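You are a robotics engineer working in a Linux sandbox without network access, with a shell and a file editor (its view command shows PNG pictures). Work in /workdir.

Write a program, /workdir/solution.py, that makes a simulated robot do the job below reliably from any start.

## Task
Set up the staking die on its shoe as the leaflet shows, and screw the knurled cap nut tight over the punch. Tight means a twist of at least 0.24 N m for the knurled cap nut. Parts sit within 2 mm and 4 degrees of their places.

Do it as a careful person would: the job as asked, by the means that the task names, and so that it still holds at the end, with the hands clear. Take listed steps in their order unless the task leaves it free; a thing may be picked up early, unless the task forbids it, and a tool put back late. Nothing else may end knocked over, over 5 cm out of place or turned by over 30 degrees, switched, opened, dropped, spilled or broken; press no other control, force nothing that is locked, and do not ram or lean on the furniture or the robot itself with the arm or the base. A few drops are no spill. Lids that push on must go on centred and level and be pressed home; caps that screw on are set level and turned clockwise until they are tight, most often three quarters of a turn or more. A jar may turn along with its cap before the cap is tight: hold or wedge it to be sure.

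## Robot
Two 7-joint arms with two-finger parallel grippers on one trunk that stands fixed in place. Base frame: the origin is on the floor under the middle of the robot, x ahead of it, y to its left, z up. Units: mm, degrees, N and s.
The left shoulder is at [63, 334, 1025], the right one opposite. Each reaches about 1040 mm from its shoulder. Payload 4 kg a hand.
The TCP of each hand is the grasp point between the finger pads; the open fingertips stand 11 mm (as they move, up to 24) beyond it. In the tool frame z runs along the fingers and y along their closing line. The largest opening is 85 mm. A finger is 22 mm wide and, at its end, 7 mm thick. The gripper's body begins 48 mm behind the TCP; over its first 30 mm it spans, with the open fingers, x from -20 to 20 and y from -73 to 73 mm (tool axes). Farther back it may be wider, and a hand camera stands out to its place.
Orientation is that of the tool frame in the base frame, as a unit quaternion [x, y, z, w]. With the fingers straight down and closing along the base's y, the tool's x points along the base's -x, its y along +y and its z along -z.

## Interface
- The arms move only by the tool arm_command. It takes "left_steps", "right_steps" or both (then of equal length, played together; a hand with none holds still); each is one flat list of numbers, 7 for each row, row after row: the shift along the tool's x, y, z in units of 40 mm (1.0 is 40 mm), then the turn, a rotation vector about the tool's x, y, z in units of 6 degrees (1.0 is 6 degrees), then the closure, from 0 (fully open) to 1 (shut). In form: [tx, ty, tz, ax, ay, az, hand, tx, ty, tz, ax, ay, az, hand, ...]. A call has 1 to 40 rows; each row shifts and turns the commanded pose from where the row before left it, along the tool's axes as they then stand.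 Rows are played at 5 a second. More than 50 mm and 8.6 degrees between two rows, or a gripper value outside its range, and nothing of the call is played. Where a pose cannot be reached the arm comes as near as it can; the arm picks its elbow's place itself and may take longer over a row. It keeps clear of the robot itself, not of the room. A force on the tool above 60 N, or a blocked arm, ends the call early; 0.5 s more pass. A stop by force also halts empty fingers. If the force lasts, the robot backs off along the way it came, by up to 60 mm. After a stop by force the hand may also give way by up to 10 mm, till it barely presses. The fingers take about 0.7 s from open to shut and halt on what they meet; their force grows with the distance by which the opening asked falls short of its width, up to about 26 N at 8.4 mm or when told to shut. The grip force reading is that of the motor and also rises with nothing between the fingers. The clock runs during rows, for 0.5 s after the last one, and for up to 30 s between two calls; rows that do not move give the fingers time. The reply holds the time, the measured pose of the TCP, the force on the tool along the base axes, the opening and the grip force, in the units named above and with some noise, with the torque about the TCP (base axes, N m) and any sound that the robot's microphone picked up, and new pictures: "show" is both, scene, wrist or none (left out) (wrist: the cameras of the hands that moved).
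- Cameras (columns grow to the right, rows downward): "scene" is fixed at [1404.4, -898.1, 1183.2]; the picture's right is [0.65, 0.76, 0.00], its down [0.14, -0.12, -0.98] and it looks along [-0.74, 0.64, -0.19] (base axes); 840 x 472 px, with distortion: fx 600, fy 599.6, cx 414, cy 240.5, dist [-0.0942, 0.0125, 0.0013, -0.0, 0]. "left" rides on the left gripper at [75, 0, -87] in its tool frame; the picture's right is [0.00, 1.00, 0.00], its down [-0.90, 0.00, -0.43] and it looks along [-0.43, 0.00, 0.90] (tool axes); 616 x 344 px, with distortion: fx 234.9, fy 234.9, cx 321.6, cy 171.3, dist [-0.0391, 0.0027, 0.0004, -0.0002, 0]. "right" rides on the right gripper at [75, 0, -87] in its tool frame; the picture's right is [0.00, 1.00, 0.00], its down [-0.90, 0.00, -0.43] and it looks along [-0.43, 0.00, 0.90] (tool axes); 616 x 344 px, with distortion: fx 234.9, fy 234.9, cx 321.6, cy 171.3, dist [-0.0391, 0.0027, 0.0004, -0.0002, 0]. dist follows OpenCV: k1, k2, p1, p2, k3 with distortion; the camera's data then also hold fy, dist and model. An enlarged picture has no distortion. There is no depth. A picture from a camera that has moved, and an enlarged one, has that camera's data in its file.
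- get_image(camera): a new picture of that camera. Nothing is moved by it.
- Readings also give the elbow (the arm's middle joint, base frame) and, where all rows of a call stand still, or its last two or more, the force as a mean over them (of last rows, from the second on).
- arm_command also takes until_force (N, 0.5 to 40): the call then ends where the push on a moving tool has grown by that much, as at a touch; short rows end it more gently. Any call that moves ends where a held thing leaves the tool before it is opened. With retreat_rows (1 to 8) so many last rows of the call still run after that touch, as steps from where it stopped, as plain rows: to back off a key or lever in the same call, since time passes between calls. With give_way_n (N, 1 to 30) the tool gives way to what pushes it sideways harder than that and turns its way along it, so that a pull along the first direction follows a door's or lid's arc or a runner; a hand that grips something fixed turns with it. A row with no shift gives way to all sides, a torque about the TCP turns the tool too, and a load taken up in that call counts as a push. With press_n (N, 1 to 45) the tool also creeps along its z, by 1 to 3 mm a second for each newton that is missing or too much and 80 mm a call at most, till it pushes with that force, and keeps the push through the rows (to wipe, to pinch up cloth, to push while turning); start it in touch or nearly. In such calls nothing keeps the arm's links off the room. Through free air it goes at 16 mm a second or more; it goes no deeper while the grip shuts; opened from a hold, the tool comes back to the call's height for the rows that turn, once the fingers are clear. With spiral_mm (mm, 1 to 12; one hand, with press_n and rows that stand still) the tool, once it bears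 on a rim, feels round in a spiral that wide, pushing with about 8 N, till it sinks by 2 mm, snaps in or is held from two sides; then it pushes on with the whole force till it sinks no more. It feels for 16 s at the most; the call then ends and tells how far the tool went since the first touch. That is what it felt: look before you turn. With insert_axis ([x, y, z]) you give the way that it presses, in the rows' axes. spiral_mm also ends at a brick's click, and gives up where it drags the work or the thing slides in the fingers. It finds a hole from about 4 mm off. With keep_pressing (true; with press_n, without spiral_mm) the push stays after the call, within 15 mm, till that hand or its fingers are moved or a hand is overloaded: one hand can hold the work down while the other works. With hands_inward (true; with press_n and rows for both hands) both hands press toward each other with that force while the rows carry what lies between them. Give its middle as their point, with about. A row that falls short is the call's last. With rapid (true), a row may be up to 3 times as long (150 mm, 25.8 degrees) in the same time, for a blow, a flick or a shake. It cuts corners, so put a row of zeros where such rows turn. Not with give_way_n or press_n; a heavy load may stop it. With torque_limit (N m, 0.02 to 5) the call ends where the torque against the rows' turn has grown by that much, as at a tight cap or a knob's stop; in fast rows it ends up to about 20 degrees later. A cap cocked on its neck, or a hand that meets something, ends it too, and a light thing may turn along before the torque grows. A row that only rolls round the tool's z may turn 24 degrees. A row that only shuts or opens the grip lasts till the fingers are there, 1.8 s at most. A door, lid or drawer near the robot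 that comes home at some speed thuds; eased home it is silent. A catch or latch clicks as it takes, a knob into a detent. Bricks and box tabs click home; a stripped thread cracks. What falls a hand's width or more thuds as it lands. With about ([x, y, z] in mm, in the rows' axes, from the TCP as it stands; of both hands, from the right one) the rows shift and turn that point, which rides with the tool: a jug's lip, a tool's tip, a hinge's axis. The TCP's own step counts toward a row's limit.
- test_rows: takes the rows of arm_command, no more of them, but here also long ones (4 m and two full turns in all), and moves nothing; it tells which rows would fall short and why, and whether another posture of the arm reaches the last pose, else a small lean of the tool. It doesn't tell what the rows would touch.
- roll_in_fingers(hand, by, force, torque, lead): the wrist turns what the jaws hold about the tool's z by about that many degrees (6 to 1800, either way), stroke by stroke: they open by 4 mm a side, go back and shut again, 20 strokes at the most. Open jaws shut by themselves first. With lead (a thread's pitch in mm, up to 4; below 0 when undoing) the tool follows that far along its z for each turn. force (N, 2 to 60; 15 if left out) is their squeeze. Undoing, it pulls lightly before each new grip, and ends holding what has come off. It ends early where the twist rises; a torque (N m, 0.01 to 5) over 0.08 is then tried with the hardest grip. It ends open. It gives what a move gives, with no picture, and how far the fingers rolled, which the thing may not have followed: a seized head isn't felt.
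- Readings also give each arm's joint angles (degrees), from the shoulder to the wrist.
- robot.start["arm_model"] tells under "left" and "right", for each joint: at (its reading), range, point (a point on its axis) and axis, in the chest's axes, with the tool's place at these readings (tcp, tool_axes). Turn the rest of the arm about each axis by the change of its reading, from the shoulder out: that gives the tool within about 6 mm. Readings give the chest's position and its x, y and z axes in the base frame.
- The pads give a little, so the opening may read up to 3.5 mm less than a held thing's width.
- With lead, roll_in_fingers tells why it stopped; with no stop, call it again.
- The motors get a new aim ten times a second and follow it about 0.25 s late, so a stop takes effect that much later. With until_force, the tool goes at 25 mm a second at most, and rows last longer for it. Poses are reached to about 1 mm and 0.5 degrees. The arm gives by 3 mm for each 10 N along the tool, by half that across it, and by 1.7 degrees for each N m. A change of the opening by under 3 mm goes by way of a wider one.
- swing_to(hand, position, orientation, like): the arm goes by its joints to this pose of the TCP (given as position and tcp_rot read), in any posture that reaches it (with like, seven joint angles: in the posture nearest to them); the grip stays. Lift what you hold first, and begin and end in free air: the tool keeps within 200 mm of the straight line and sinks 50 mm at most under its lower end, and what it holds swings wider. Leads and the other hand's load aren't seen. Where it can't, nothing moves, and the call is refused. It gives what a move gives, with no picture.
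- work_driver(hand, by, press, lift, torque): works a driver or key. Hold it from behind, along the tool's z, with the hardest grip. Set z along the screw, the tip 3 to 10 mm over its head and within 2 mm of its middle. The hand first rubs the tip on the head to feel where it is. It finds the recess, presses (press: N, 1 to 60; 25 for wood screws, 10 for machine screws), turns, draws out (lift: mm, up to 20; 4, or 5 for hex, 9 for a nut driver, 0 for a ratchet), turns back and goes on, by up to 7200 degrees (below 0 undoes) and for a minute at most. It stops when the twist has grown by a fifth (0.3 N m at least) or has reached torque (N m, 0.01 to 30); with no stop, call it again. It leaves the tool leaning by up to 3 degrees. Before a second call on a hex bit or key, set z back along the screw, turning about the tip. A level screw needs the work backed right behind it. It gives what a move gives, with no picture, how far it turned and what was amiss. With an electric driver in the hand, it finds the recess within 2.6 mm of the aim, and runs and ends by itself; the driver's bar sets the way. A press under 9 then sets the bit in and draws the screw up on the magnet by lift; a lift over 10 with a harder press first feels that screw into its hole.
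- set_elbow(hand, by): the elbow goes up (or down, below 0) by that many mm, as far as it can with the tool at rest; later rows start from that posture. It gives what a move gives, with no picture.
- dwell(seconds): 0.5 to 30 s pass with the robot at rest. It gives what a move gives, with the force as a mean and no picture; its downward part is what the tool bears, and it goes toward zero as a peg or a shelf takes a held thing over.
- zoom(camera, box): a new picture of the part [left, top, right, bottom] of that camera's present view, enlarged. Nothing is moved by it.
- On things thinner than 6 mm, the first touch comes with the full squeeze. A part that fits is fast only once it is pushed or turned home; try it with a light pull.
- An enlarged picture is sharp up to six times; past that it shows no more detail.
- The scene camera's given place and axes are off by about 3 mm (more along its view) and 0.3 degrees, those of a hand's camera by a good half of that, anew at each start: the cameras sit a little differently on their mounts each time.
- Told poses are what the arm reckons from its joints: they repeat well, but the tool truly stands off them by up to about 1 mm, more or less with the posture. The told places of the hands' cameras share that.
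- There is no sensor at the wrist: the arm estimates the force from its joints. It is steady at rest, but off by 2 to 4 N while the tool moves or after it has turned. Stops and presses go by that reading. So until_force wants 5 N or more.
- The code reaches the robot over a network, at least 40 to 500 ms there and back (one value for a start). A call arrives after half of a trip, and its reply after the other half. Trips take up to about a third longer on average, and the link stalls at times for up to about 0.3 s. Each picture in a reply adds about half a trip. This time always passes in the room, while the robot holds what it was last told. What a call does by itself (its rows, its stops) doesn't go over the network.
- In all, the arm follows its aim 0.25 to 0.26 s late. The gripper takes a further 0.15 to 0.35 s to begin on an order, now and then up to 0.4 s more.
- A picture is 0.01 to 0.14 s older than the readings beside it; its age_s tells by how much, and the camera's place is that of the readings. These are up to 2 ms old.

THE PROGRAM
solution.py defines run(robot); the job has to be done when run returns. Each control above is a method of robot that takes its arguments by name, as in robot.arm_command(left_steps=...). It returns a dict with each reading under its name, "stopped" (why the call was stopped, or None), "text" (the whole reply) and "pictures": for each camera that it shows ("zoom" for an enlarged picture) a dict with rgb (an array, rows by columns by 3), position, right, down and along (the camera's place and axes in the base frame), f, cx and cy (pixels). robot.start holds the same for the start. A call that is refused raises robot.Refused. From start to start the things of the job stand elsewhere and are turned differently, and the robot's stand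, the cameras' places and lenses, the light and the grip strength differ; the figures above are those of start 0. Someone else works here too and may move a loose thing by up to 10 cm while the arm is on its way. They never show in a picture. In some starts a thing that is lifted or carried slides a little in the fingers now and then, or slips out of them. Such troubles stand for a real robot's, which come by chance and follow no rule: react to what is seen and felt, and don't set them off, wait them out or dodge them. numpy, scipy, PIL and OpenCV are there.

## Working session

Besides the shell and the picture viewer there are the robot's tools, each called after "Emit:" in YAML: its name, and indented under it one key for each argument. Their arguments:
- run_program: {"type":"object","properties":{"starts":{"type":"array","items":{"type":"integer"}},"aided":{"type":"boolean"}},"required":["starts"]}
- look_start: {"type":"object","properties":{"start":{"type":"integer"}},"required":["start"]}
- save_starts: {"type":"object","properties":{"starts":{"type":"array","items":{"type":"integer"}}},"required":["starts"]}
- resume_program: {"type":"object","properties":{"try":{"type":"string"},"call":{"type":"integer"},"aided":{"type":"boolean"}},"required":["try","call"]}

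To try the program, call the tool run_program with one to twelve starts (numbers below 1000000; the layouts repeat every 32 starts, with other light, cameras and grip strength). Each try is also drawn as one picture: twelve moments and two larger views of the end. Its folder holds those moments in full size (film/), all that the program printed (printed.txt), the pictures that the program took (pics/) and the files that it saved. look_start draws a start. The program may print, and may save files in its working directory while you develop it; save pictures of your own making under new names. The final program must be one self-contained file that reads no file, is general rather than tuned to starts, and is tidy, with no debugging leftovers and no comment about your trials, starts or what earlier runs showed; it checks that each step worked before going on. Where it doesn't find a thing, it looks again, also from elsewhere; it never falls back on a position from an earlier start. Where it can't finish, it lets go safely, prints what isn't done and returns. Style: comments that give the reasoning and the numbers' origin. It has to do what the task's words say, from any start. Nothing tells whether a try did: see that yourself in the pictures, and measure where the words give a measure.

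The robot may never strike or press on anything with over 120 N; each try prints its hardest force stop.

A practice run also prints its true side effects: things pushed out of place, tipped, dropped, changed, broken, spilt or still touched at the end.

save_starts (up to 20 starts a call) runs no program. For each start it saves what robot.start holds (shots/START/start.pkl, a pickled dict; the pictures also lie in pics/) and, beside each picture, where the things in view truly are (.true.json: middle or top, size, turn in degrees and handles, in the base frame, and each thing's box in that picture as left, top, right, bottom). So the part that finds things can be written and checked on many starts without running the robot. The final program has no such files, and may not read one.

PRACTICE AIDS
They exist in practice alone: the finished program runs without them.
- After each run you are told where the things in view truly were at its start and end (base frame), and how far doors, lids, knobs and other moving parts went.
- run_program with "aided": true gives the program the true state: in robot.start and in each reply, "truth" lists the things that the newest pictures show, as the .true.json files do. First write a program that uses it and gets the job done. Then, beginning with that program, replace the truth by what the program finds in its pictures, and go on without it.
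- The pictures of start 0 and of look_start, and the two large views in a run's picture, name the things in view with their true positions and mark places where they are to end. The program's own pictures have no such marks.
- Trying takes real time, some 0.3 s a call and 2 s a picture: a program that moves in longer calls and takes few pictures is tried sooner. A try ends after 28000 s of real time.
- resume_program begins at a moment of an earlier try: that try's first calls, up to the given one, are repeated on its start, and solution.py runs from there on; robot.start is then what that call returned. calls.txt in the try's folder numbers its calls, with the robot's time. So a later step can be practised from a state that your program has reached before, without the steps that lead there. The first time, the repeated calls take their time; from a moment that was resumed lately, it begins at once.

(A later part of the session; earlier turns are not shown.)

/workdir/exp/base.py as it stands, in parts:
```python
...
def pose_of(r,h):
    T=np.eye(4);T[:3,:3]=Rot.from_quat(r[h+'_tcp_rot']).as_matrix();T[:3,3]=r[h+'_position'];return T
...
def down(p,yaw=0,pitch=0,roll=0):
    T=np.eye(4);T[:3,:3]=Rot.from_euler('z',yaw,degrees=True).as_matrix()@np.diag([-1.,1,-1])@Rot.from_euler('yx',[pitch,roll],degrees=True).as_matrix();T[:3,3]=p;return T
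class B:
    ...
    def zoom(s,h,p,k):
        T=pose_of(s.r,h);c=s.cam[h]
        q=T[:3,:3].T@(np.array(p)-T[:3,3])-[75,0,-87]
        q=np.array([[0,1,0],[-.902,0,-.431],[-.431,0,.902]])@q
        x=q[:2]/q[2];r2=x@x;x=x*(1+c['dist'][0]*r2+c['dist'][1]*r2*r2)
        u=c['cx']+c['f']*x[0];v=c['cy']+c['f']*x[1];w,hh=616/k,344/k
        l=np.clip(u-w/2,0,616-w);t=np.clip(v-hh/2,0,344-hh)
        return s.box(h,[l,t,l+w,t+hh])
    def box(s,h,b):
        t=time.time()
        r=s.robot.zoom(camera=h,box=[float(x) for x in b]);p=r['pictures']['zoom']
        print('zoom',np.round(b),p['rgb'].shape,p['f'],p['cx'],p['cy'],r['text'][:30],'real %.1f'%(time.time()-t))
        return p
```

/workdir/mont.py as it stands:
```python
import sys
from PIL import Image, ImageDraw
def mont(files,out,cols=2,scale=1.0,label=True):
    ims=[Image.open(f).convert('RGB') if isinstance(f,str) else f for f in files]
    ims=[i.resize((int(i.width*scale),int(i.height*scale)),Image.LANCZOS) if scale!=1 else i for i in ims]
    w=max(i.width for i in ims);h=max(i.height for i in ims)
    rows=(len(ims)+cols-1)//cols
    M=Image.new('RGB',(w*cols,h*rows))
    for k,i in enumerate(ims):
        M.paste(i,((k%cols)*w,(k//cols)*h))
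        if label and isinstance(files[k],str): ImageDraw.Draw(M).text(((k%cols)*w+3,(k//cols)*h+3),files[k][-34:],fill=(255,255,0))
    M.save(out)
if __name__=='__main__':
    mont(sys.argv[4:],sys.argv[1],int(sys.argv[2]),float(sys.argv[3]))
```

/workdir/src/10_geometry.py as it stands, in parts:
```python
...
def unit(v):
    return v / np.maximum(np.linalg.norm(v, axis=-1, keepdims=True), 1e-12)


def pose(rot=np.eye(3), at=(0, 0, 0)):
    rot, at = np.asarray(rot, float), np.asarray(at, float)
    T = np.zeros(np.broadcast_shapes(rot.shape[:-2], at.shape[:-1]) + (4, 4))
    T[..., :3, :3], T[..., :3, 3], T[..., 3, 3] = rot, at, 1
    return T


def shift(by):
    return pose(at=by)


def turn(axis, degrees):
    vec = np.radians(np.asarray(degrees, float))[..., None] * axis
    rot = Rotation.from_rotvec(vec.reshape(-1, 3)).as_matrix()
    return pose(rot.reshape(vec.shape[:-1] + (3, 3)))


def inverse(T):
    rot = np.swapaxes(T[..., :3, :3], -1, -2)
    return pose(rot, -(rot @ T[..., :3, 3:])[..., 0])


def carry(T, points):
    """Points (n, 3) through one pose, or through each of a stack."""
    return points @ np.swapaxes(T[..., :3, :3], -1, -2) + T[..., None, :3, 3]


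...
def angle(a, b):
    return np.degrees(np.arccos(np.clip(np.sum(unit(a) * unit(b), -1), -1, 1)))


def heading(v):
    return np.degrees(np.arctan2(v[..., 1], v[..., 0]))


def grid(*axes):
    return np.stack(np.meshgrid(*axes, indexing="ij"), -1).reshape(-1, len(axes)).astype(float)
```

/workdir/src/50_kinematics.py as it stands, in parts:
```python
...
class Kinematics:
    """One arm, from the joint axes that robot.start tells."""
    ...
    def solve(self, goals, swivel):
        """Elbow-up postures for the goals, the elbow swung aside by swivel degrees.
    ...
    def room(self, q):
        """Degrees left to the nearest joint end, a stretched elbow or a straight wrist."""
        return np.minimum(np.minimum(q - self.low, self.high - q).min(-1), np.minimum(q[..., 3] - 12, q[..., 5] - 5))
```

```bash
cd /workdir; cat >> exp/base.py <<'E'
def look_pose(P,az,tilt,dist,ray=20):
    # camera on the tool's +x side; the target lies 'ray' degrees from tool z toward -x
    T=turn(Z,az)@turn(Y,180)@turn(Y,-(tilt-ray))
    t=np.array([75,0,-87])+dist*np.array([-np.sin(np.radians(ray)),0,np.cos(np.radians(ray))])
    return shift(np.array(P)-T[:3,:3]@t)@T
def swing(b,h,T):
    K=Kinematics(b.robot.start,h);sw=np.array([0,15,-15,30,-30,45,-45])
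    q=K.solve(np.tile(T,(len(sw),1,1)),sw);ok=np.flatnonzero(K.room(q)>3)
    if not len(ok):print('no ik',T[:3,3]);return False
    q=q[ok[0]];t=time.time();q0=b.r[h+'_joint angles']
    try:
        b.r=b.robot.swing_to(hand=h,position=T[:3,3].tolist(),orientation=Rot.from_matrix(T[:3,:3]).as_quat().tolist(),like=q.tolist())
    except b.robot.Refused as e:
        print('refused',e);return False
    P=pose_of(b.r,h)
    print('swing',h,T[:3,3].round(0),'err',(P[:3,3]-T[:3,3]).round(1),'dq',(q-q0).round(0),'qerr',(b.r[h+'_joint angles']-q).round(0),b.r['stopped'],b.r['time_s'],'real %.1f'%(time.time()-t))
    return True
E
cat src/10_geometry.py src/50_kinematics.py exp/base.py - > solution.py <<'E'
def run(robot):
    np.set_printoptions(suppress=True,linewidth=200)
    b=B(robot);out=[]
    for h in ['left','right']:
        for bx in [[160,200,260,256],[385,200,485,256],[140,195,300,305],[350,195,510,305],[170,195,475,320]]:
            out.append(('finger',h,b.r,b.box(h,bx)))
    swing(b,'right',down([350,-450,1100],90))
    print(b.r['text'])
    things=[(t['name'],t['centre'],6 if t['size'][0]<50 else 3 if t['size'][0]<100 else 2) for t in robot.start['truth'][:7]]
    things=things[:5]+things[6:]
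    things+=[('shoe',[535,48,780],2),('shoe',[535,48,762],4),('shoe',[470,45,840],6),('shoe',[600,50,840],6),('pegs',[685,50,755],1.6),('ribs',[345,30,745],1.6)]
    for az,tilt,dist in [(20,10,230),(60,55,280),(115,50,260),(215,35,240),(300,35,260),(340,55,280)]:
        for n,c,k in things:
            if swing(b,'left',look_pose(c,az,tilt,dist)):
                b.r=robot.dwell(seconds=0.5)
                out.append((n,'left',b.r,b.zoom('left',c,k)))
    pickle.dump([(n,h,{k:v for k,v in r.items() if k!='pictures'},p) for n,h,r,p in out],open('views.pkl','wb'))
E
```

```text
(no output)
```

Emit:
run_program:
  starts: [1]
  aided: true

```text
start 1: the program ran to its end; ended at 273 s after 176 calls; force stops 0; side effects: none; picture: runs/006_start1/film.png
truly, at the start (base frame, mm): brass anvil bush middle [511.0, -72.0, 752.0], turned 142.0 degrees; orange nest plate middle [342.0, -50.0, 762.0], turned 103.0 degrees; punch plate middle [399.0, 138.0, 764.0], turned 15.0 degrees; black staking punch middle [578.0, -36.0, 747.0], turned -57.0 degrees; red stop collar middle [576.0, 158.0, 760.0], turned 49.0 degrees; red stop collar middle [604.0, -102.0, 760.0], turned -126.0 degrees; knurled cap nut middle [460.0, -129.0, 752.0], turned -11.0 degrees; leaflet middle [549.0, 330.0, 873.0], turned 6.0 degrees
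truly, at the end (base frame, mm): brass anvil bush middle [511.0, -72.0, 752.0], turned 142.0 degrees; orange nest plate middle [342.0, -50.0, 762.0], turned 103.0 degrees; punch plate middle [399.0, 138.0, 764.0], turned 15.0 degrees; black staking punch middle [578.0, -36.0, 747.0], turned -57.0 degrees; red stop collar middle [576.0, 158.0, 760.0], turned 49.0 degrees; red stop collar middle [604.0, -102.0, 760.0], turned -126.0 degrees; knurled cap nut middle [460.0, -129.0, 752.0], turned -11.0 degrees; leaflet middle [549.0, 330.0, 873.0], turned 6.0 degrees; scorched impeller middle [878.0, -15.0, 756.0], turned 0.0 degrees; black thumb nut middle [967.0, 30.0, 825.0], turned 0.0 degrees
3] dq [ 19.  14.  -1.  -7.  93.  -4. 215.] qerr [-1.  0. -1.  0.  1.  0. -1.] None 203.7 real 11.5
zoom [270. 119. 373. 177.] (346, 616, 3) 1402.8 306.5 311.8 5.97 times; it has an f, cx an real 1.1
swing left [231. -10. 894.] err [-0.5  0.6  0.2] dq [ 30.  -7.   1.  11. -13.  13. -14.] qerr [ 1. -0.  1.  0. -0. -0.  0.] None 207.2 real 2.2
zoom [219.  91. 424. 206.] (346, 616, 3) 696.0 308.3 240.8 2.96 times; it has an f, cx an real 1.2
no ik [288.09276047 178.36693395 896.35340705]
swing left [467.   4. 879.] err [ 0.   0.4 -0.5] dq [-42.   9.  -1. -13.  21. -19.  17.] qerr [-1.  0. -1. -0. -0.  0.  1.] None 211.4 real 2.7
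zoom [271. 121. 373. 178.] (346, 616, 3) 1404.0 305.7 304.2 5.98 times; it has an f, cx an real 1.0
swing left [465. 198. 892.] err [-0.4 -0.4 -0.4] dq [ -30.  -11.    1.   18. -257.   -6.  -77.] qerr [ 4. -0.  5.  0.  6.  0. -7.] None 226.4 real 11.3
zoom [270. 120. 373. 177.] (346, 616, 3) 1402.8 307.7 309.1 5.97 times; it has an f, cx an real 0.7
swing left [349. -89. 884.] err [ 0.2 -0.1 -0.9] dq [ 51.  13.  -4. -22. 230.  19.  84.] qerr [ 1.  0.  2.  0.  0. -1. -0.] None 240.3 real 7.7
zoom [271. 120. 373. 177.] (346, 616, 3) 1404.0 305.7 309.5 5.98 times; it has an f, cx an real 0.7
swing left [424.  88. 912.] err [-0.5  1.  -0.2] dq [-30. -14.  -2.  17.  26. -15.  -2.] qerr [-1. -0. -1.  0.  3.  0. -3.] None 244.1 real 1.3
zoom [168.  63. 476. 235.] (346, 616, 3) 457.6 307.6 218.5 1.95 times; it has an f, cx an real 1.1
swing left [424.  88. 894.] err [ 0.1 -0.1 -0.2] dq [  1.   3.   1.   1.  16.   1. -17.] qerr [ 1.  0.  1.  0.  2.  0. -2.] None 247.4 real 1.0
zoom [245. 105. 399. 191.] (346, 616, 3) 932.1 307.3 266.6 3.97 times; it has an f, cx an real 0.9
swing left [359.  85. 972.] err [-0.2  0.2 -0.1] dq [ 11. -17.  -0.  -2. -64.  10.  57.] qerr [-6.  0. -6. -0. -0.  0.  0.] None 252.7 real 2.3
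zoom [270. 121. 373. 178.] (346, 616, 3) 1402.8 309.8 304.9 5.97 times; it has an f, cx an real 1.3
swing left [489.  90. 972.] err [-0.2  0.   0. ] dq [-14.  11.   5. -13. -20.  -8.  36.] qerr [-0. -0. -0. -0. -0.  1.  0.] None 257.0 real 1.6
zoom [270. 120. 372. 178.] (346, 616, 3) 1404.0 311.8 307.3 5.98 times; it has an f, cx an real 0.8
swing left [574.  90. 887.] err [ 0.3 -0.3 -0.3] dq [  14.   19.   29.   -5. -112.   -6. -248.] qerr [ 1.  0.  1. -0.  1. -0. -2.] None 271.7 real 7.4
zoom [129.  41. 514. 256.] (346, 616, 3) 361.1 308.5 210.2 1.54 times; it has an f, cx an real 0.8
no ik [234.09276047  70.36693395 877.35340705]
```

```bash
cd /workdir; grep -c "^swing" runs/006_start1/printed.txt; grep "refused" runs/006_start1/printed.txt; python3 - <<'E'
import pickle
from PIL import Image
from mont import mont
V=pickle.load(open('runs/006_start1/views.pkl','rb'))
import collections
print(collections.Counter(v[0] for v in V))
ims=[]
for n in ['brass anvil bush','black staking punch','red stop collar','knurled cap nut','punch plate','orange nest plate']:
    l=[Image.fromarray(v[3]['rgb']).crop((108,0,508,346)) for v in V if v[0]==n]
    ims+= (l[:1]+l[-3:]+l)[:4]
mont(ims,'v/a.png',4,0.9)
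E
```

```text
56
Counter({'shoe': 20, 'finger': 10, 'orange nest plate': 5, 'punch plate': 5, 'red stop collar': 5, 'ribs': 5, 'brass anvil bush': 4, 'black staking punch': 4, 'knurled cap nut': 4, 'pegs': 3})
```

View /workdir/v/a.png

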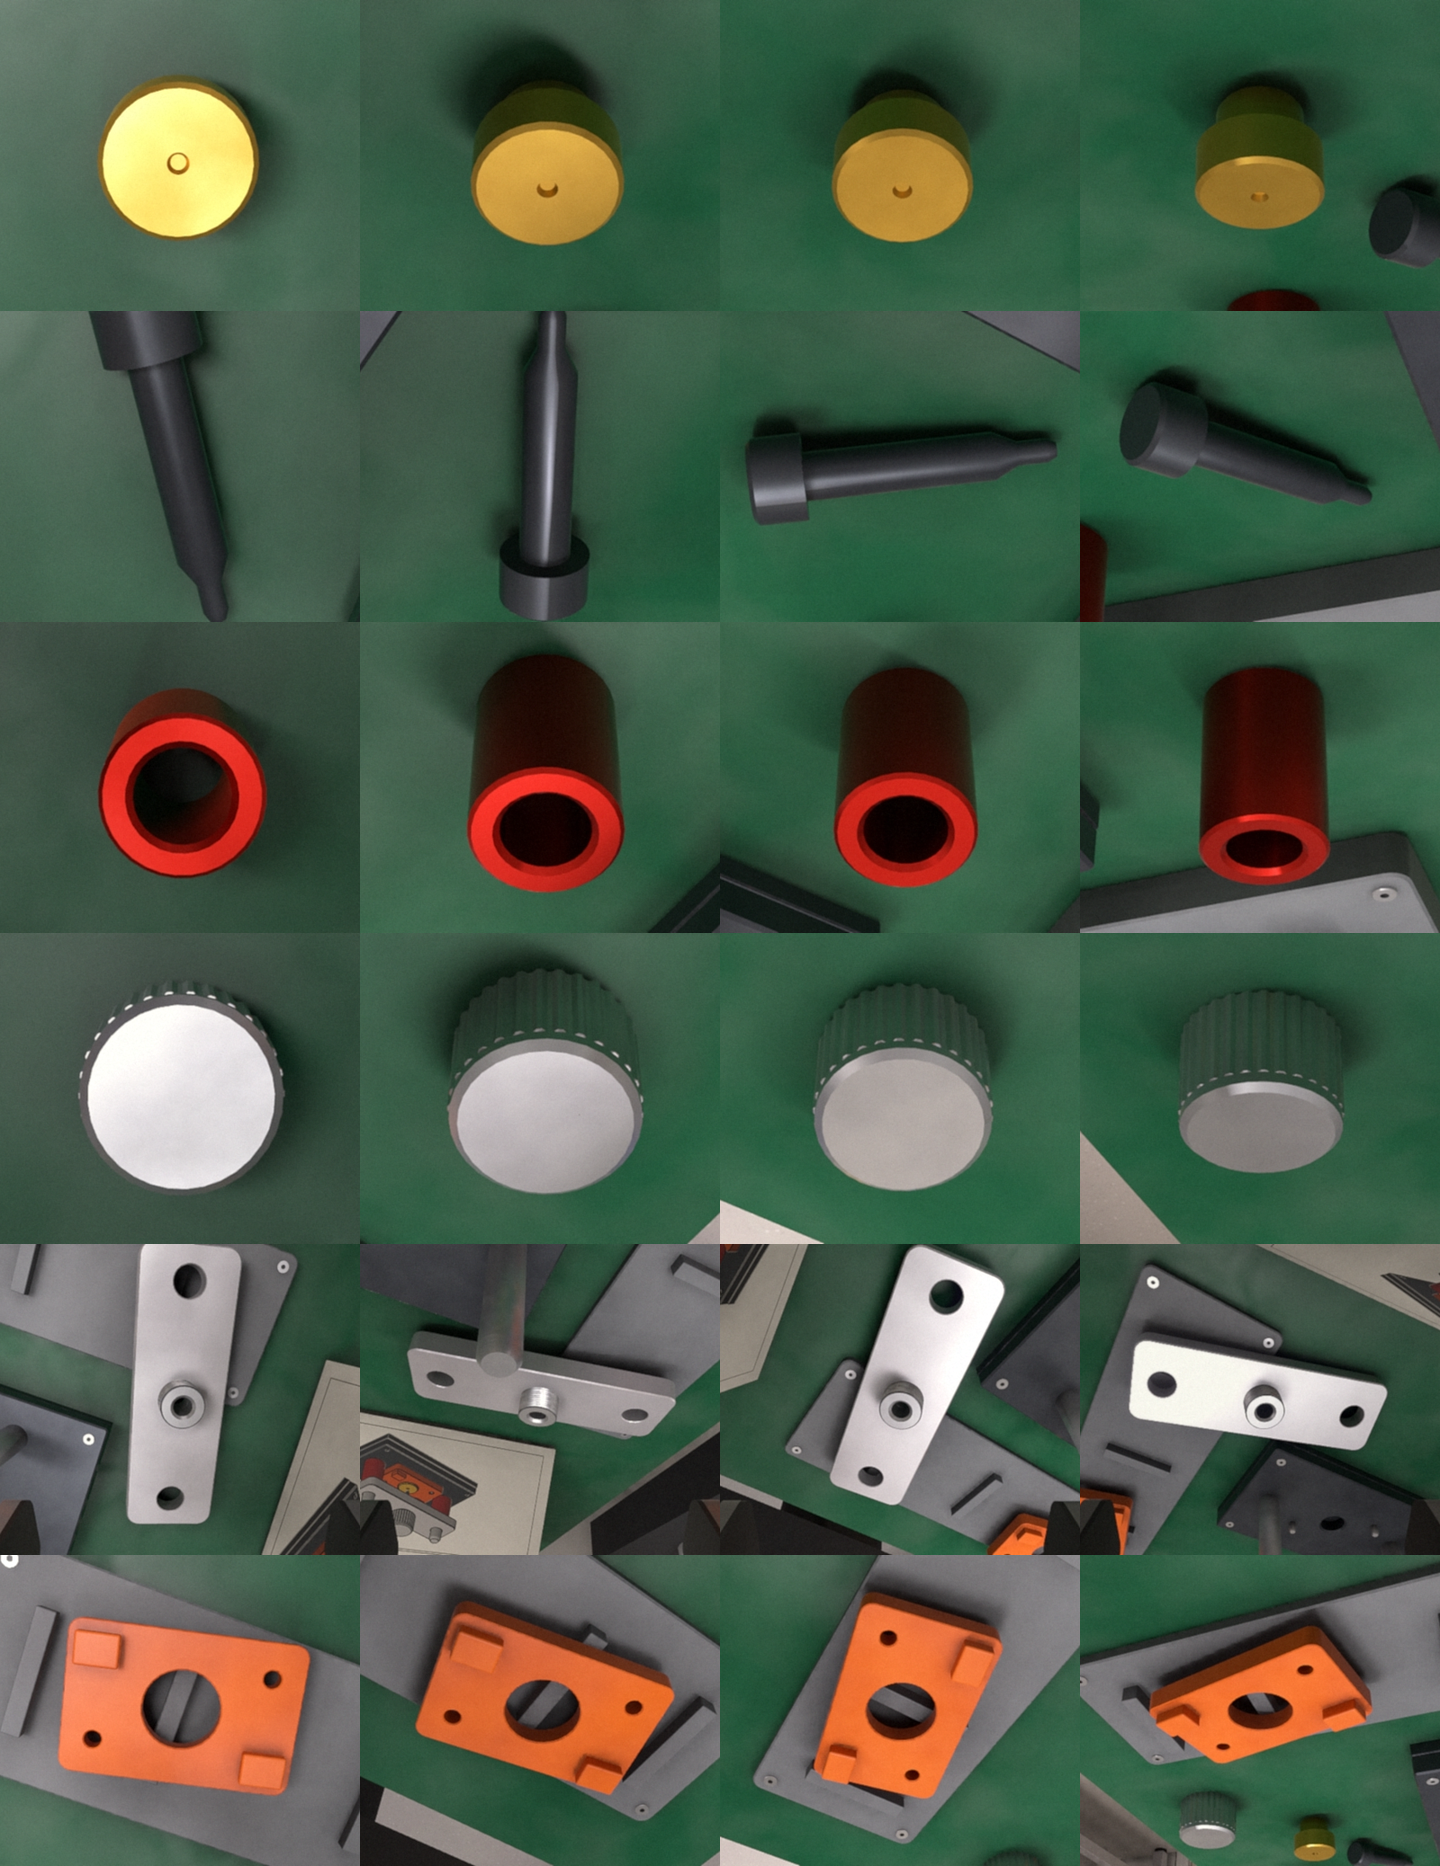

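```bash
cd /workdir; python3 - <<'E'
import pickle,numpy as np
from PIL import Image
from mont import mont
V=pickle.load(open('runs/006_start1/views.pkl','rb'))
g=lambda a:Image.fromarray((255*(a/255.)**.6).astype('uint8'))
ims=[g(V[i][3]['rgb']) for i in [0,2,4]]
ims+=[g(v[3]['rgb']) for v in V if v[0]=='pegs'][:2]+[g(v[3]['rgb']) for v in V if v[0]=='ribs'][:1]+[g(v[3]['rgb']) for v in V if v[0]=='shoe'][-4:-1]
mont(ims,'v/a.png',3,1)
E
```

```text
(no output)
```

View /workdir/v/a.png

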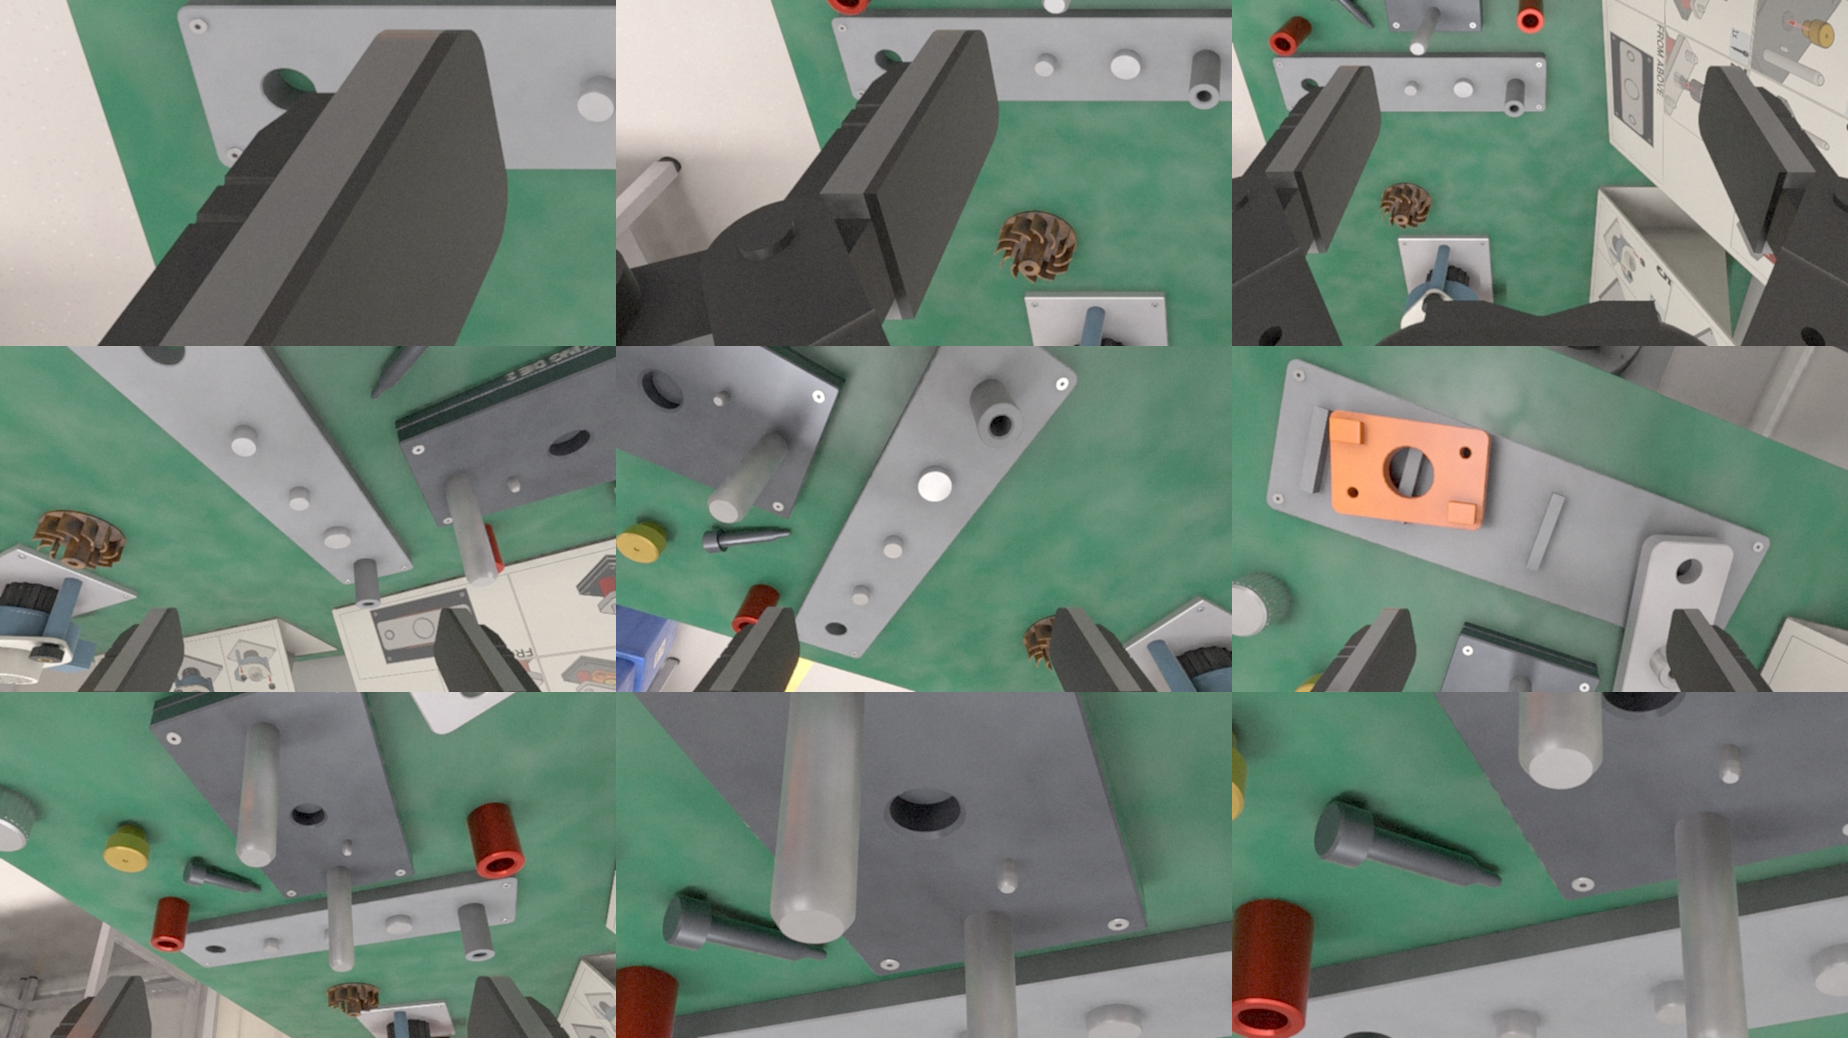

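```bash
cd /workdir; cat > exp/rect.py <<'E'
import pickle,numpy as np,cv2,sys
sys.path.insert(0,'.')
from PIL import Image
from mont import mont
V=pickle.load(open('runs/006_start1/views.pkl','rb'))
def rect(p,c,z,hx,hy,s,step=20):
    xs,ys=np.meshgrid(np.arange(c[0]-hx,c[0]+hx,1/s),np.arange(c[1]+hy,c[1]-hy,-1/s))
    P=np.stack([xs,ys,0*xs+z],-1)-p['position'];d=P@p['along']
    im=cv2.remap(p['rgb'],(p['cx']+p['f']*(P@p['right'])/d).astype('f'),(p['cy']+p['f']*(P@p['down'])/d).astype('f'),cv2.INTER_LINEAR)
    for x in range(int(np.ceil((c[0]-hx)/step))*step,int(c[0]+hx),step):
        u=int((x-c[0]+hx)*s);cv2.putText(im,str(x),(u-10,10),0,.33,(255,255,0))
        for y in range(int(np.ceil((c[1]-hy)/step))*step,int(c[1]+hy),step):
            v=int((c[1]+hy-y)*s);cv2.circle(im,(u,v),1,(255,0,255));cv2.putText(im,str(y),(0,v+3),0,.33,(255,255,0))
    return Image.fromarray(im)
f=lambda n:[v[3] for v in V if v[0]==n]
a=rect(f('shoe')[0],(535,48),762,110,180,2.5);b=rect(f('pegs')[1],(690,50),754,90,180,2.5);c=rect(f('ribs')[0],(345,30),746,90,180,2.5)
mont([a,b,c],'v/a.png',3)
E
python3 exp/rect.py
```

```text
(no output)
```

View /workdir/v/a.png

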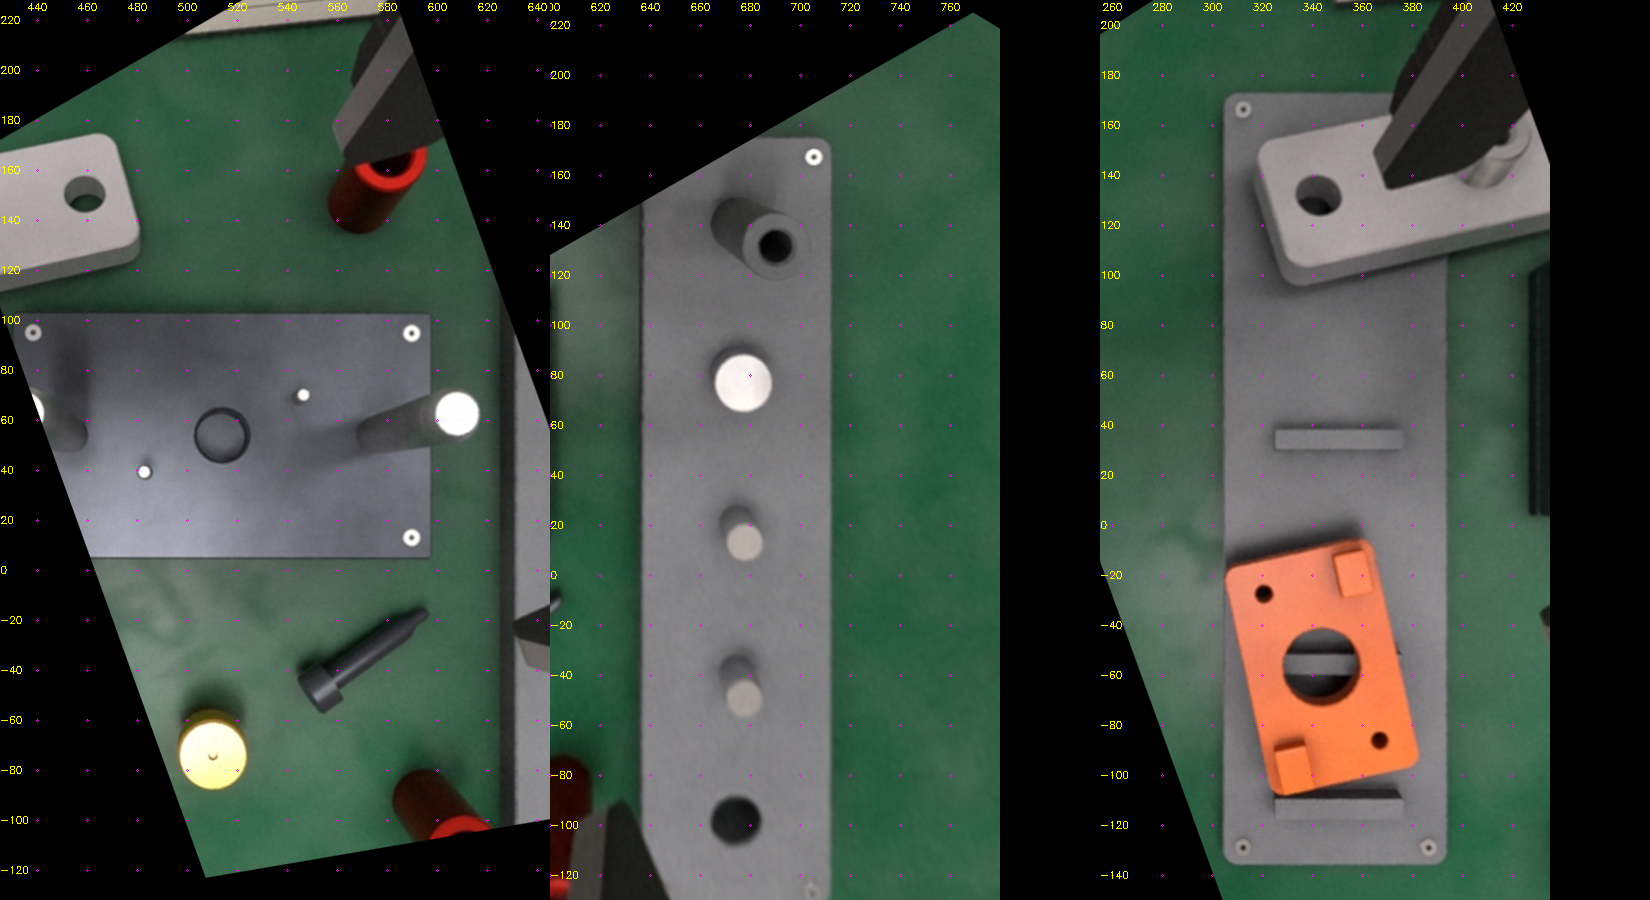

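```bash
cd /workdir; cat > src/20_shapes.py <<'E'
# ---------------------------------------------------------------------------
# Shapes. One model of each thing serves to find it in pictures and to keep
# the hand clear of it.
# ---------------------------------------------------------------------------

class Sweep:
    """A profile of (radius, z) pairs, z rising, swept round a vertical axis or round a core rectangle."""

    def __init__(self, *profile, at=(0, 0), core=(0, 0), hole=False):
        self.r, self.z = np.array(profile, float).T
        self.at, self.core, self.hole = np.array(at, float), np.array(core, float), hole

    def distance(self, p):
        """Distance from the surface, below zero inside."""
        out = np.abs(p[..., :2] - self.at) - self.core
        aside = np.hypot(np.maximum(out[..., 0], 0), np.maximum(out[..., 1], 0))
        aside += np.minimum(np.maximum(out[..., 0], out[..., 1]), 0) - np.interp(p[..., 2], self.z, self.r)
        beyond = np.maximum(self.z[0] - p[..., 2], p[..., 2] - self.z[-1]) - 0.5 * self.hole  # holes cut through
        return np.hypot(np.maximum(aside, 0), np.maximum(beyond, 0)) + np.minimum(np.maximum(aside, beyond), 0)

    def rim(self, r, z, step):
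        """Points and tangents of the loop at (r, z): four arcs and four straight sides."""
        a, b = self.core
        ends = np.cumsum([0] + [np.pi * r / 2, 2 * a, np.pi * r / 2, 2 * b] * 2)
        count = max(12, int(ends[-1] / step))
        run = (np.arange(count) + 0.5) * ends[-1] / count
        way = np.interp(run, ends, np.pi / 2 * np.array([0, 1, 1, 2, 2, 3, 3, 4, 4]))
        x = np.interp(run, ends, [a, a, -a, -a, -a, -a, a, a, a]) + r * np.cos(way) + self.at[0]
        y = np.interp(run, ends, [b, b, b, b, -b, -b, -b, -b, b]) + r * np.sin(way) + self.at[1]
        return np.column_stack([x, y, 0 * x + z, -np.sin(way), np.cos(way), 0 * x])

    def outline(self, eye, step):
        """Points and tangents where the line of sight grazes the round walls."""
        lines = [np.zeros((0, 6))]
        to = eye[:2] - self.at
        for r0, r1, z0, z1 in zip(self.r, self.r[1:], self.z, self.z[1:]):
            if self.hole or self.core.any() or z1 - z0 < 2:
                continue
            graze = (r0 + (r1 - r0) * (eye[2] - z0) / (z1 - z0)) / (np.hypot(*to) + 1e-9)
            for side in (-1, 1) if abs(graze) < 1 else ():
                way = np.arctan2(to[1], to[0]) + side * np.arccos(graze)
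                out = np.array([np.cos(way), np.sin(way), 0])
                count = max(1, round((z1 - z0) / step))
                along = out * (r1 - r0) + Z * (z1 - z0)
                points = [*self.at, z0] + out * r0 + np.outer((np.arange(count) + 0.5) / count, along)
                lines.append(np.hstack([points, np.tile(unit(along), (count, 1))]))
        return np.vstack(lines)


class Shape:
    """A rigid thing made of sweeps; its z axis is up when it sits in the die."""

    def __init__(self, name, *sweeps):
        self.name, self.sweeps = name, sweeps
        self.low = np.min([[*(s.at - s.core - s.r.max()), s.z[0]] for s in sweeps], 0)
        self.high = np.max([[*(s.at + s.core + s.r.max()), s.z[-1]] for s in sweeps], 0)
        self.size, self.middle = self.high - self.low, (self.low + self.high) / 2
        self.corners = grid(*zip(self.low, self.high))
        self.round = not sweeps[0].core.any()
        self.step = np.clip(self.size.max() / 80, 0.8, 4)
        self.rims = np.vstack([s.rim(r, z, self.step) for s in sweeps for r, z in zip(s.r, s.z)])

    def distance(self, p, holes=True):
        d = np.min([s.distance(p) for s in self.sweeps if not s.hole], 0)
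        return np.max([d] + [-s.distance(p) for s in self.sweeps if s.hole and holes], 0)

    def hides(self, points, eye):
        """Which points this shape covers from the eye (all in its own frame)."""
        way = unit(eye - points) + 1e-9
        a, b = (self.low - points) / way, (self.high - points) / way
        run, leave = np.maximum(np.minimum(a, b).max(1), 0) + 0.4, np.maximum(a, b).min(1)
        hidden = np.zeros(len(points), bool)
        for stride in np.geomspace(0.4, 12, 24):
            going = np.flatnonzero(~hidden & (run < leave))
            if not len(going):
                break
            d = self.distance(points[going] + run[going, None] * way[going])
            hidden[going] = d < -0.05
            run[going] += np.maximum(d, stride)
        return hidden

    def edges(self, eye):
        """Points and tangents of the edges that show from the eye."""
        edges = np.vstack([self.rims] + [s.outline(eye, self.step) for s in self.sweeps])
        return edges[~self.hides(edges[:, :3], eye)]


E
cat > src/21_dims.py <<'E'
def rod(r, z0, z1, **where):
    return Sweep((r, z0), (r, z1), **where)


def slab(length, width, z0, z1, corner=0.5, **where):
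    return rod(corner, z0, z1, core=(length / 2 - corner, width / 2 - corner), **where)


def screws(x, y, z):
    return [rod(3.5, z, z + 0.8, at=at) for at in grid([-x, x], [-y, y])]


SHOE = Shape("shoe", Sweep((1.2, 0), (1.2, 21), (0.2, 22), core=(83.8, 48.8)), *screws(76, 41, 22),
             Sweep((10.3, 10), (10.3, 21), (11.3, 22), hole=True),
             *[Sweep((8, 22), (8, 96), (5.5, 100), at=(62 * s, 0)) for s in (-1, 1)],
             *[Sweep((3, 22), (3, 29), (2, 31), at=(31 * s, 15 * s)) for s in (-1, 1)])
BUSH = Shape("brass anvil bush", Sweep((9, 0), (10, 1), (10, 11.5), (14, 11.5), (14, 22.5), (13, 23.5)),
             rod(2, 21.5, 23.5, hole=True))
NEST = Shape("orange nest plate", slab(86, 56, 0, 10, 6), rod(15, 0, 10, hole=True),
             *[rod(3.3, 0, 10, at=(31 * s, 15 * s), hole=True) for s in (-1, 1)],
             *[slab(16, 12, 10, 16, at=(31 * s, -18 * s)) for s in (-1, 1)])
COLLAR = Shape("red stop collar", Sweep((13, 0), (14, 1), (14, 39), (13, 40)),
               Sweep((9.3, 0), (8.3, 1), (8.3, 39), (9.3, 40), hole=True))
PLATE = Shape("punch plate", slab(160, 52, 0, 14, 10), rod(11, 14, 28),
              Sweep((5.3, 0), (5.3, 27), (6.3, 28), hole=True),
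              *[rod(8.4, 0, 14, at=(62 * s, 0), hole=True) for s in (-1, 1)])
PUNCH = Shape("black staking punch",
              Sweep((1.5, 0), (2.5, 2), (2.5, 8), (5, 14), (5, 52), (9, 52), (9, 62), (8, 63)))
NUT = Shape("knurled cap nut", Sweep((17.5, 0), (17.5, 23.5), (16, 25)), rod(11.5, 0, 21, hole=True))
PEG_RACK = Shape("rack with pegs", slab(76, 310, 0, 14, 6), *screws(31, 148, 14),
                 rod(10.5, 0, 14, at=(0, -120), hole=True), rod(7, 14, 24, at=(0, -60)), rod(7, 14, 24),
                 rod(11, 14, 22, at=(0, 60)), rod(11, 14, 58, at=(0, 120)), rod(5.5, 14, 58, at=(0, 120), hole=True))
RIB_RACK = Shape("rack with ribs", slab(90, 310, 0, 6, 6), *screws(37.5, 148, 6),
                 *[slab(50, 8, 6, 14, at=(0, y)) for y in (-130, -74, 15, 115)])


E
cat > src/30_pictures.py <<'E'
# ---------------------------------------------------------------------------
# Pictures, and fitting a shape's edges to theirs
# ---------------------------------------------------------------------------

class View:
    """An enlarged (so undistorted) picture, its camera's pose, and its edges to a fraction of a pixel."""

    def __init__(self, picture, camera, covers=()):
        self.rgb, self.f = picture["rgb"], picture["f"]
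        self.centre = np.array([picture["cx"], picture["cy"]])
        self.size = np.array(self.rgb.shape[1::-1])
        self.camera = camera
        self.covers = list(covers)  # (shape, pose) of what the hand itself puts in the way
        smooth = cv2.GaussianBlur(self.rgb.astype(np.float32), (0, 0), 0.9)
        gy, gx = np.gradient(smooth, axis=(0, 1))
        xx, xy, yy = (gx * gx).sum(2), (gx * gy).sum(2), (gy * gy).sum(2)
        slope = np.sqrt((xx + yy + np.hypot(xx - yy, 2 * xy)) / 2)
        grain = max(np.quantile(slope, 0.35), 0.3)  # most of any picture is flat
        v, u = np.nonzero(slope > 2.7 * grain)
        way = np.arctan2(2 * xy[v, u], xx[v, u] - yy[v, u]) / 2
        normal, here = np.column_stack([np.cos(way), np.sin(way)]), slope[v, u]
        back, on = (ndimage.map_coordinates(slope, [v + s * normal[:, 1], u + s * normal[:, 0]], order=1, cval=1e9)
                    for s in (-1, 1))
        crest = (here > back) & (here >= on)
        offset = (on - back)[crest] / (4 * here - 2 * back - 2 * on)[crest]
        self.normals = normal[crest]
        self.edgels = np.column_stack([u, v])[crest] + offset[:, None] * self.normals
        self.strengths = 1 - 2.2 * grain / here[crest]

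    @property
    def eye(self):
        return self.camera[:3, 3]

    def project(self, points):
        local = (points - self.eye) @ self.camera[:3, :3]
        return self.centre + self.f * local[..., :2] / np.maximum(local[..., 2:], 1)

    def rays(self, pixels):
        flat = (pixels - self.centre) / self.f
        return np.concatenate([flat, np.ones_like(flat[..., :1])], -1) @ self.camera[:3, :3].T

    def inside(self, pixels):
        return np.all((pixels > 2) & (pixels < self.size - 3), -1)

    def sees(self, points, others=()):
        seen = self.inside(self.project(points))
        for shape, T in [*self.covers, *others]:
            local = carry(inverse(T), np.vstack([points, self.eye]))
            seen &= ~shape.hides(local[:-1], local[-1])
        return seen

    def edges_of(self, shape, T, others=()):
        edges = shape.edges(carry(inverse(T), self.eye[None])[0])
        return edges[self.sees(carry(T, edges[:, :3]), others)]

    def match(self, edges, T, step, reach):
        """Pair each edgel within reach (mm) with the nearest model edge that runs its way.

        Metal shows only some of its edges at a time. Going from the picture to
        the model, the missing ones pull at nothing. Gives, for each pair, the
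        model point, the gap in mm, the direction in space that closes it, and
        the mm of edge that the pair stands for.
        """
        points = carry(T, edges[:, :3])
        pixels = self.project(points)
        along = unit(self.project(points + 0.1 * edges[:, 3:6] @ T[:3, :3].T) - pixels)
        across = along[:, ::-1] * [-1, 1]
        scale = self.f / np.maximum((points - self.eye) @ self.camera[:3, 2], 1)
        far = np.median(scale) * (reach + step)
        near = np.flatnonzero(np.all((self.edgels > pixels.min(0) - far) & (self.edgels < pixels.max(0) + far), 1))
        _, index = cKDTree(pixels).query(self.edgels[near], 6)
        gap = (self.edgels[near, None] - pixels[index]) / scale[index, None]
        off, slid = (gap * across[index]).sum(2), np.abs((gap * along[index]).sum(2))
        askew = np.abs((self.normals[near, None] * along[index]).sum(2))
        cost = np.where((askew < 0.42) & (slid < 0.75 * step + 0.3 * reach), np.abs(off) + 0.2 * slid, np.inf)
        good = np.flatnonzero(cost.min(1) < reach + 0.1 * step)
        best = cost[good].argmin(1)
        index, off, askew = index[good, best], off[good, best], askew[good, best]
        n = across[index]
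        way = np.column_stack([n, -(n * (pixels[index] - self.centre)).sum(1) / self.f]) @ self.camera[:3, :3].T
        weight = self.strengths[near[good]] * (1 - (askew / 0.45) ** 2) / scale[index]
        return index, off, way, weight


def fit(shape, T, views, others=(), within=4.0, slack=0.5, firm=(0.002, 0.002, 0.002, 0.002, 0.002, 0.002)):
    """Refine a pose that is right to about `within` mm.

    Each camera may be off by about `slack` mm and gets a shift of its own for
    it. `firm` holds the turns about and the shifts along the base axes toward
    their first values (1 / deg^2 and 1 / mm^2).
    """
    count = 6 + 3 * len(views)
    prior = np.concatenate([firm, np.full(count - 6, slack ** -2)])
    total = np.zeros(count)
    for level, width in enumerate(np.geomspace(within, 0.12, 7)):
        if level in (0, 2, 5):
            edges = [view.edges_of(shape, T, others) for view in views]
        for _ in range(3):
            middle = carry(T, shape.middle[None])[0]
            H, g = np.diag(prior), -prior * total
            for i, (view, seen) in enumerate(zip(views, edges)):
                if len(seen) < 12:
                    continue
                own = np.r_[0:6, 6 + 3 * i:9 + 3 * i]
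                blur = max(width, 0.7 * np.linalg.norm(middle - view.eye) / view.f)
                index, off, way, weight = view.match(seen, shift(total[own[6:]]) @ T, shape.step, 2.5 * blur)
                lever = np.radians(np.cross(carry(T, seen[index, :3]) - middle, way))
                J = np.hstack([lever, way, way])
                weight = weight * np.exp(-0.5 * (off / blur) ** 2) / (0.1 + 4 * blur ** 2)
                H[np.ix_(own, own)] += J.T @ (J * weight[:, None])
                g[own] += J.T @ (weight * off)
            step = np.linalg.solve(H, g)
            total += step
            rot = Rotation.from_rotvec(step[:3], degrees=True).as_matrix()
            T = pose(rot, middle + step[3:6]) @ shift(-middle) @ T
    return T


E
cat > exp/lib.py <<'E'
import glob,pickle,sys,time,json
sys.path.insert(0,'/workdir')
for f in sorted(glob.glob('/workdir/src/*.py')): exec(compile(open(f).read(),f,'exec'))
from PIL import Image
from mont import mont
np.set_printoptions(precision=2,suppress=True,linewidth=200)
def campose(p):
    return pose(Rotation.from_matrix(np.column_stack([p['right'],p['down'],p['along']])).as_matrix(),p['position'])
def draw(view,items,k=2,edgels=False,gamma=.7,crop=False,others=()):
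    im=cv2.resize((255*(view.rgb/255.)**gamma).astype('uint8'),None,fx=k,fy=k,interpolation=cv2.INTER_CUBIC)
    if edgels:
        for e in view.edgels:
            u,v=((e+.5)*k-.5).round().astype(int);im[min(v,im.shape[0]-1),min(u,im.shape[1]-1)]=(0,255,255)
    al=[]
    for shape,T in items:
        e=view.edges_of(shape,T,others);px=(view.project(carry(T,e[:,:3]))+.5)*k-.5;al.append(px)
        for u,v in px.round().astype(int): cv2.circle(im,(u,v),0 if k<2 else 1,(255,0,255),-1)
    im=Image.fromarray(im)
    if crop and len(np.vstack(al)):
        al=np.vstack(al);im=im.crop((*np.maximum(al.min(0)-20,0),*np.minimum(al.max(0)+20,im.size)))
        s=crop/max(im.size);im=im.resize((int(im.width*s),int(im.height*s)),Image.LANCZOS)
    return im
def desc(shape,T):
    return f"{shape.name[:18]:18} {carry(T,shape.middle[None])[0].round(1)} yaw {heading(T[:3,0]):.1f} tilt {angle(T[:3,2],Z):.1f}"
E
cat > exp/m1.py <<'E'
exec(open('exp/lib.py').read())
V=pickle.load(open('runs/006_start1/views.pkl','rb'))
def at(shape,c,R): return shift(c)@R@shift(-shape.middle)
I=np.eye(4)
objs={'shoe':(SHOE,shift([514,54,740])),'pegs':(PEG_RACK,shift([674,20,740])),'ribs':(RIB_RACK,shift([349,19,740])),
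BUSH.name:(BUSH,at(BUSH,[511,-72,752],I)),NEST.name:(NEST,at(NEST,[342,-50,762],turn(Z,103))),PLATE.name:(PLATE,at(PLATE,[399,138,764],turn(Z,15)@turn(Y,7)@turn(X,-6))),
PUNCH.name:(PUNCH,at(PUNCH,[578,-36,747],turn(Z,-57)@turn(X,84))),COLLAR.name:(COLLAR,at(COLLAR,[576,158,760],I)),NUT.name:(NUT,at(NUT,[460,-129,752],I))}
if __name__=='__main__':
  ims=[];res={}
  for n,(sh,T) in objs.items():
    vs=[View(v[3],campose(v[3])) for v in V if v[0]==n]
    t=time.time();T=fit(sh,T,vs,slack=1.5);print(desc(sh,T),time.time()-t);res[n]=T
    ims.append(draw(vs[-1 if n!='shoe' else -4],[(sh,fit(sh,T,[vs[-1 if n!='shoe' else -4]],slack=.01,within=2,firm=[100]*3+[1]*3))],3,crop=600))
  mont(ims,'v/a.png',3);pickle.dump(res,open('exp/poses1.pkl','wb'))
E
python3 exp/m1.py
```

```text
shoe               [515.   54.5 787.6] yaw -0.1 tilt 0.1 4.340242147445679
rack with pegs     [674.8  19.7 767.3] yaw -0.1 tilt 0.2 0.544257640838623
rack with ribs     [350.   20.2 744.4] yaw -0.0 tilt 0.4 1.213798999786377
brass anvil bush   [511.2 -72.9 751.3] yaw -2.2 tilt 0.2 0.34688496589660645
orange nest plate  [341.7 -50.4 761. ] yaw 102.5 tilt 0.1 0.714928150177002
punch plate        [399.8 136.7 762. ] yaw 14.6 tilt 10.5 0.6445627212524414
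black staking punc [577.8 -36.2 745.6] yaw -56.8 tilt 84.0 0.6431245803833008
red stop collar    [576.  157.8 759.8] yaw -11.3 tilt 0.1 0.5618886947631836
knurled cap nut    [ 459.8 -129.1  752.4] yaw 0.4 tilt 0.2 0.5482795238494873
```

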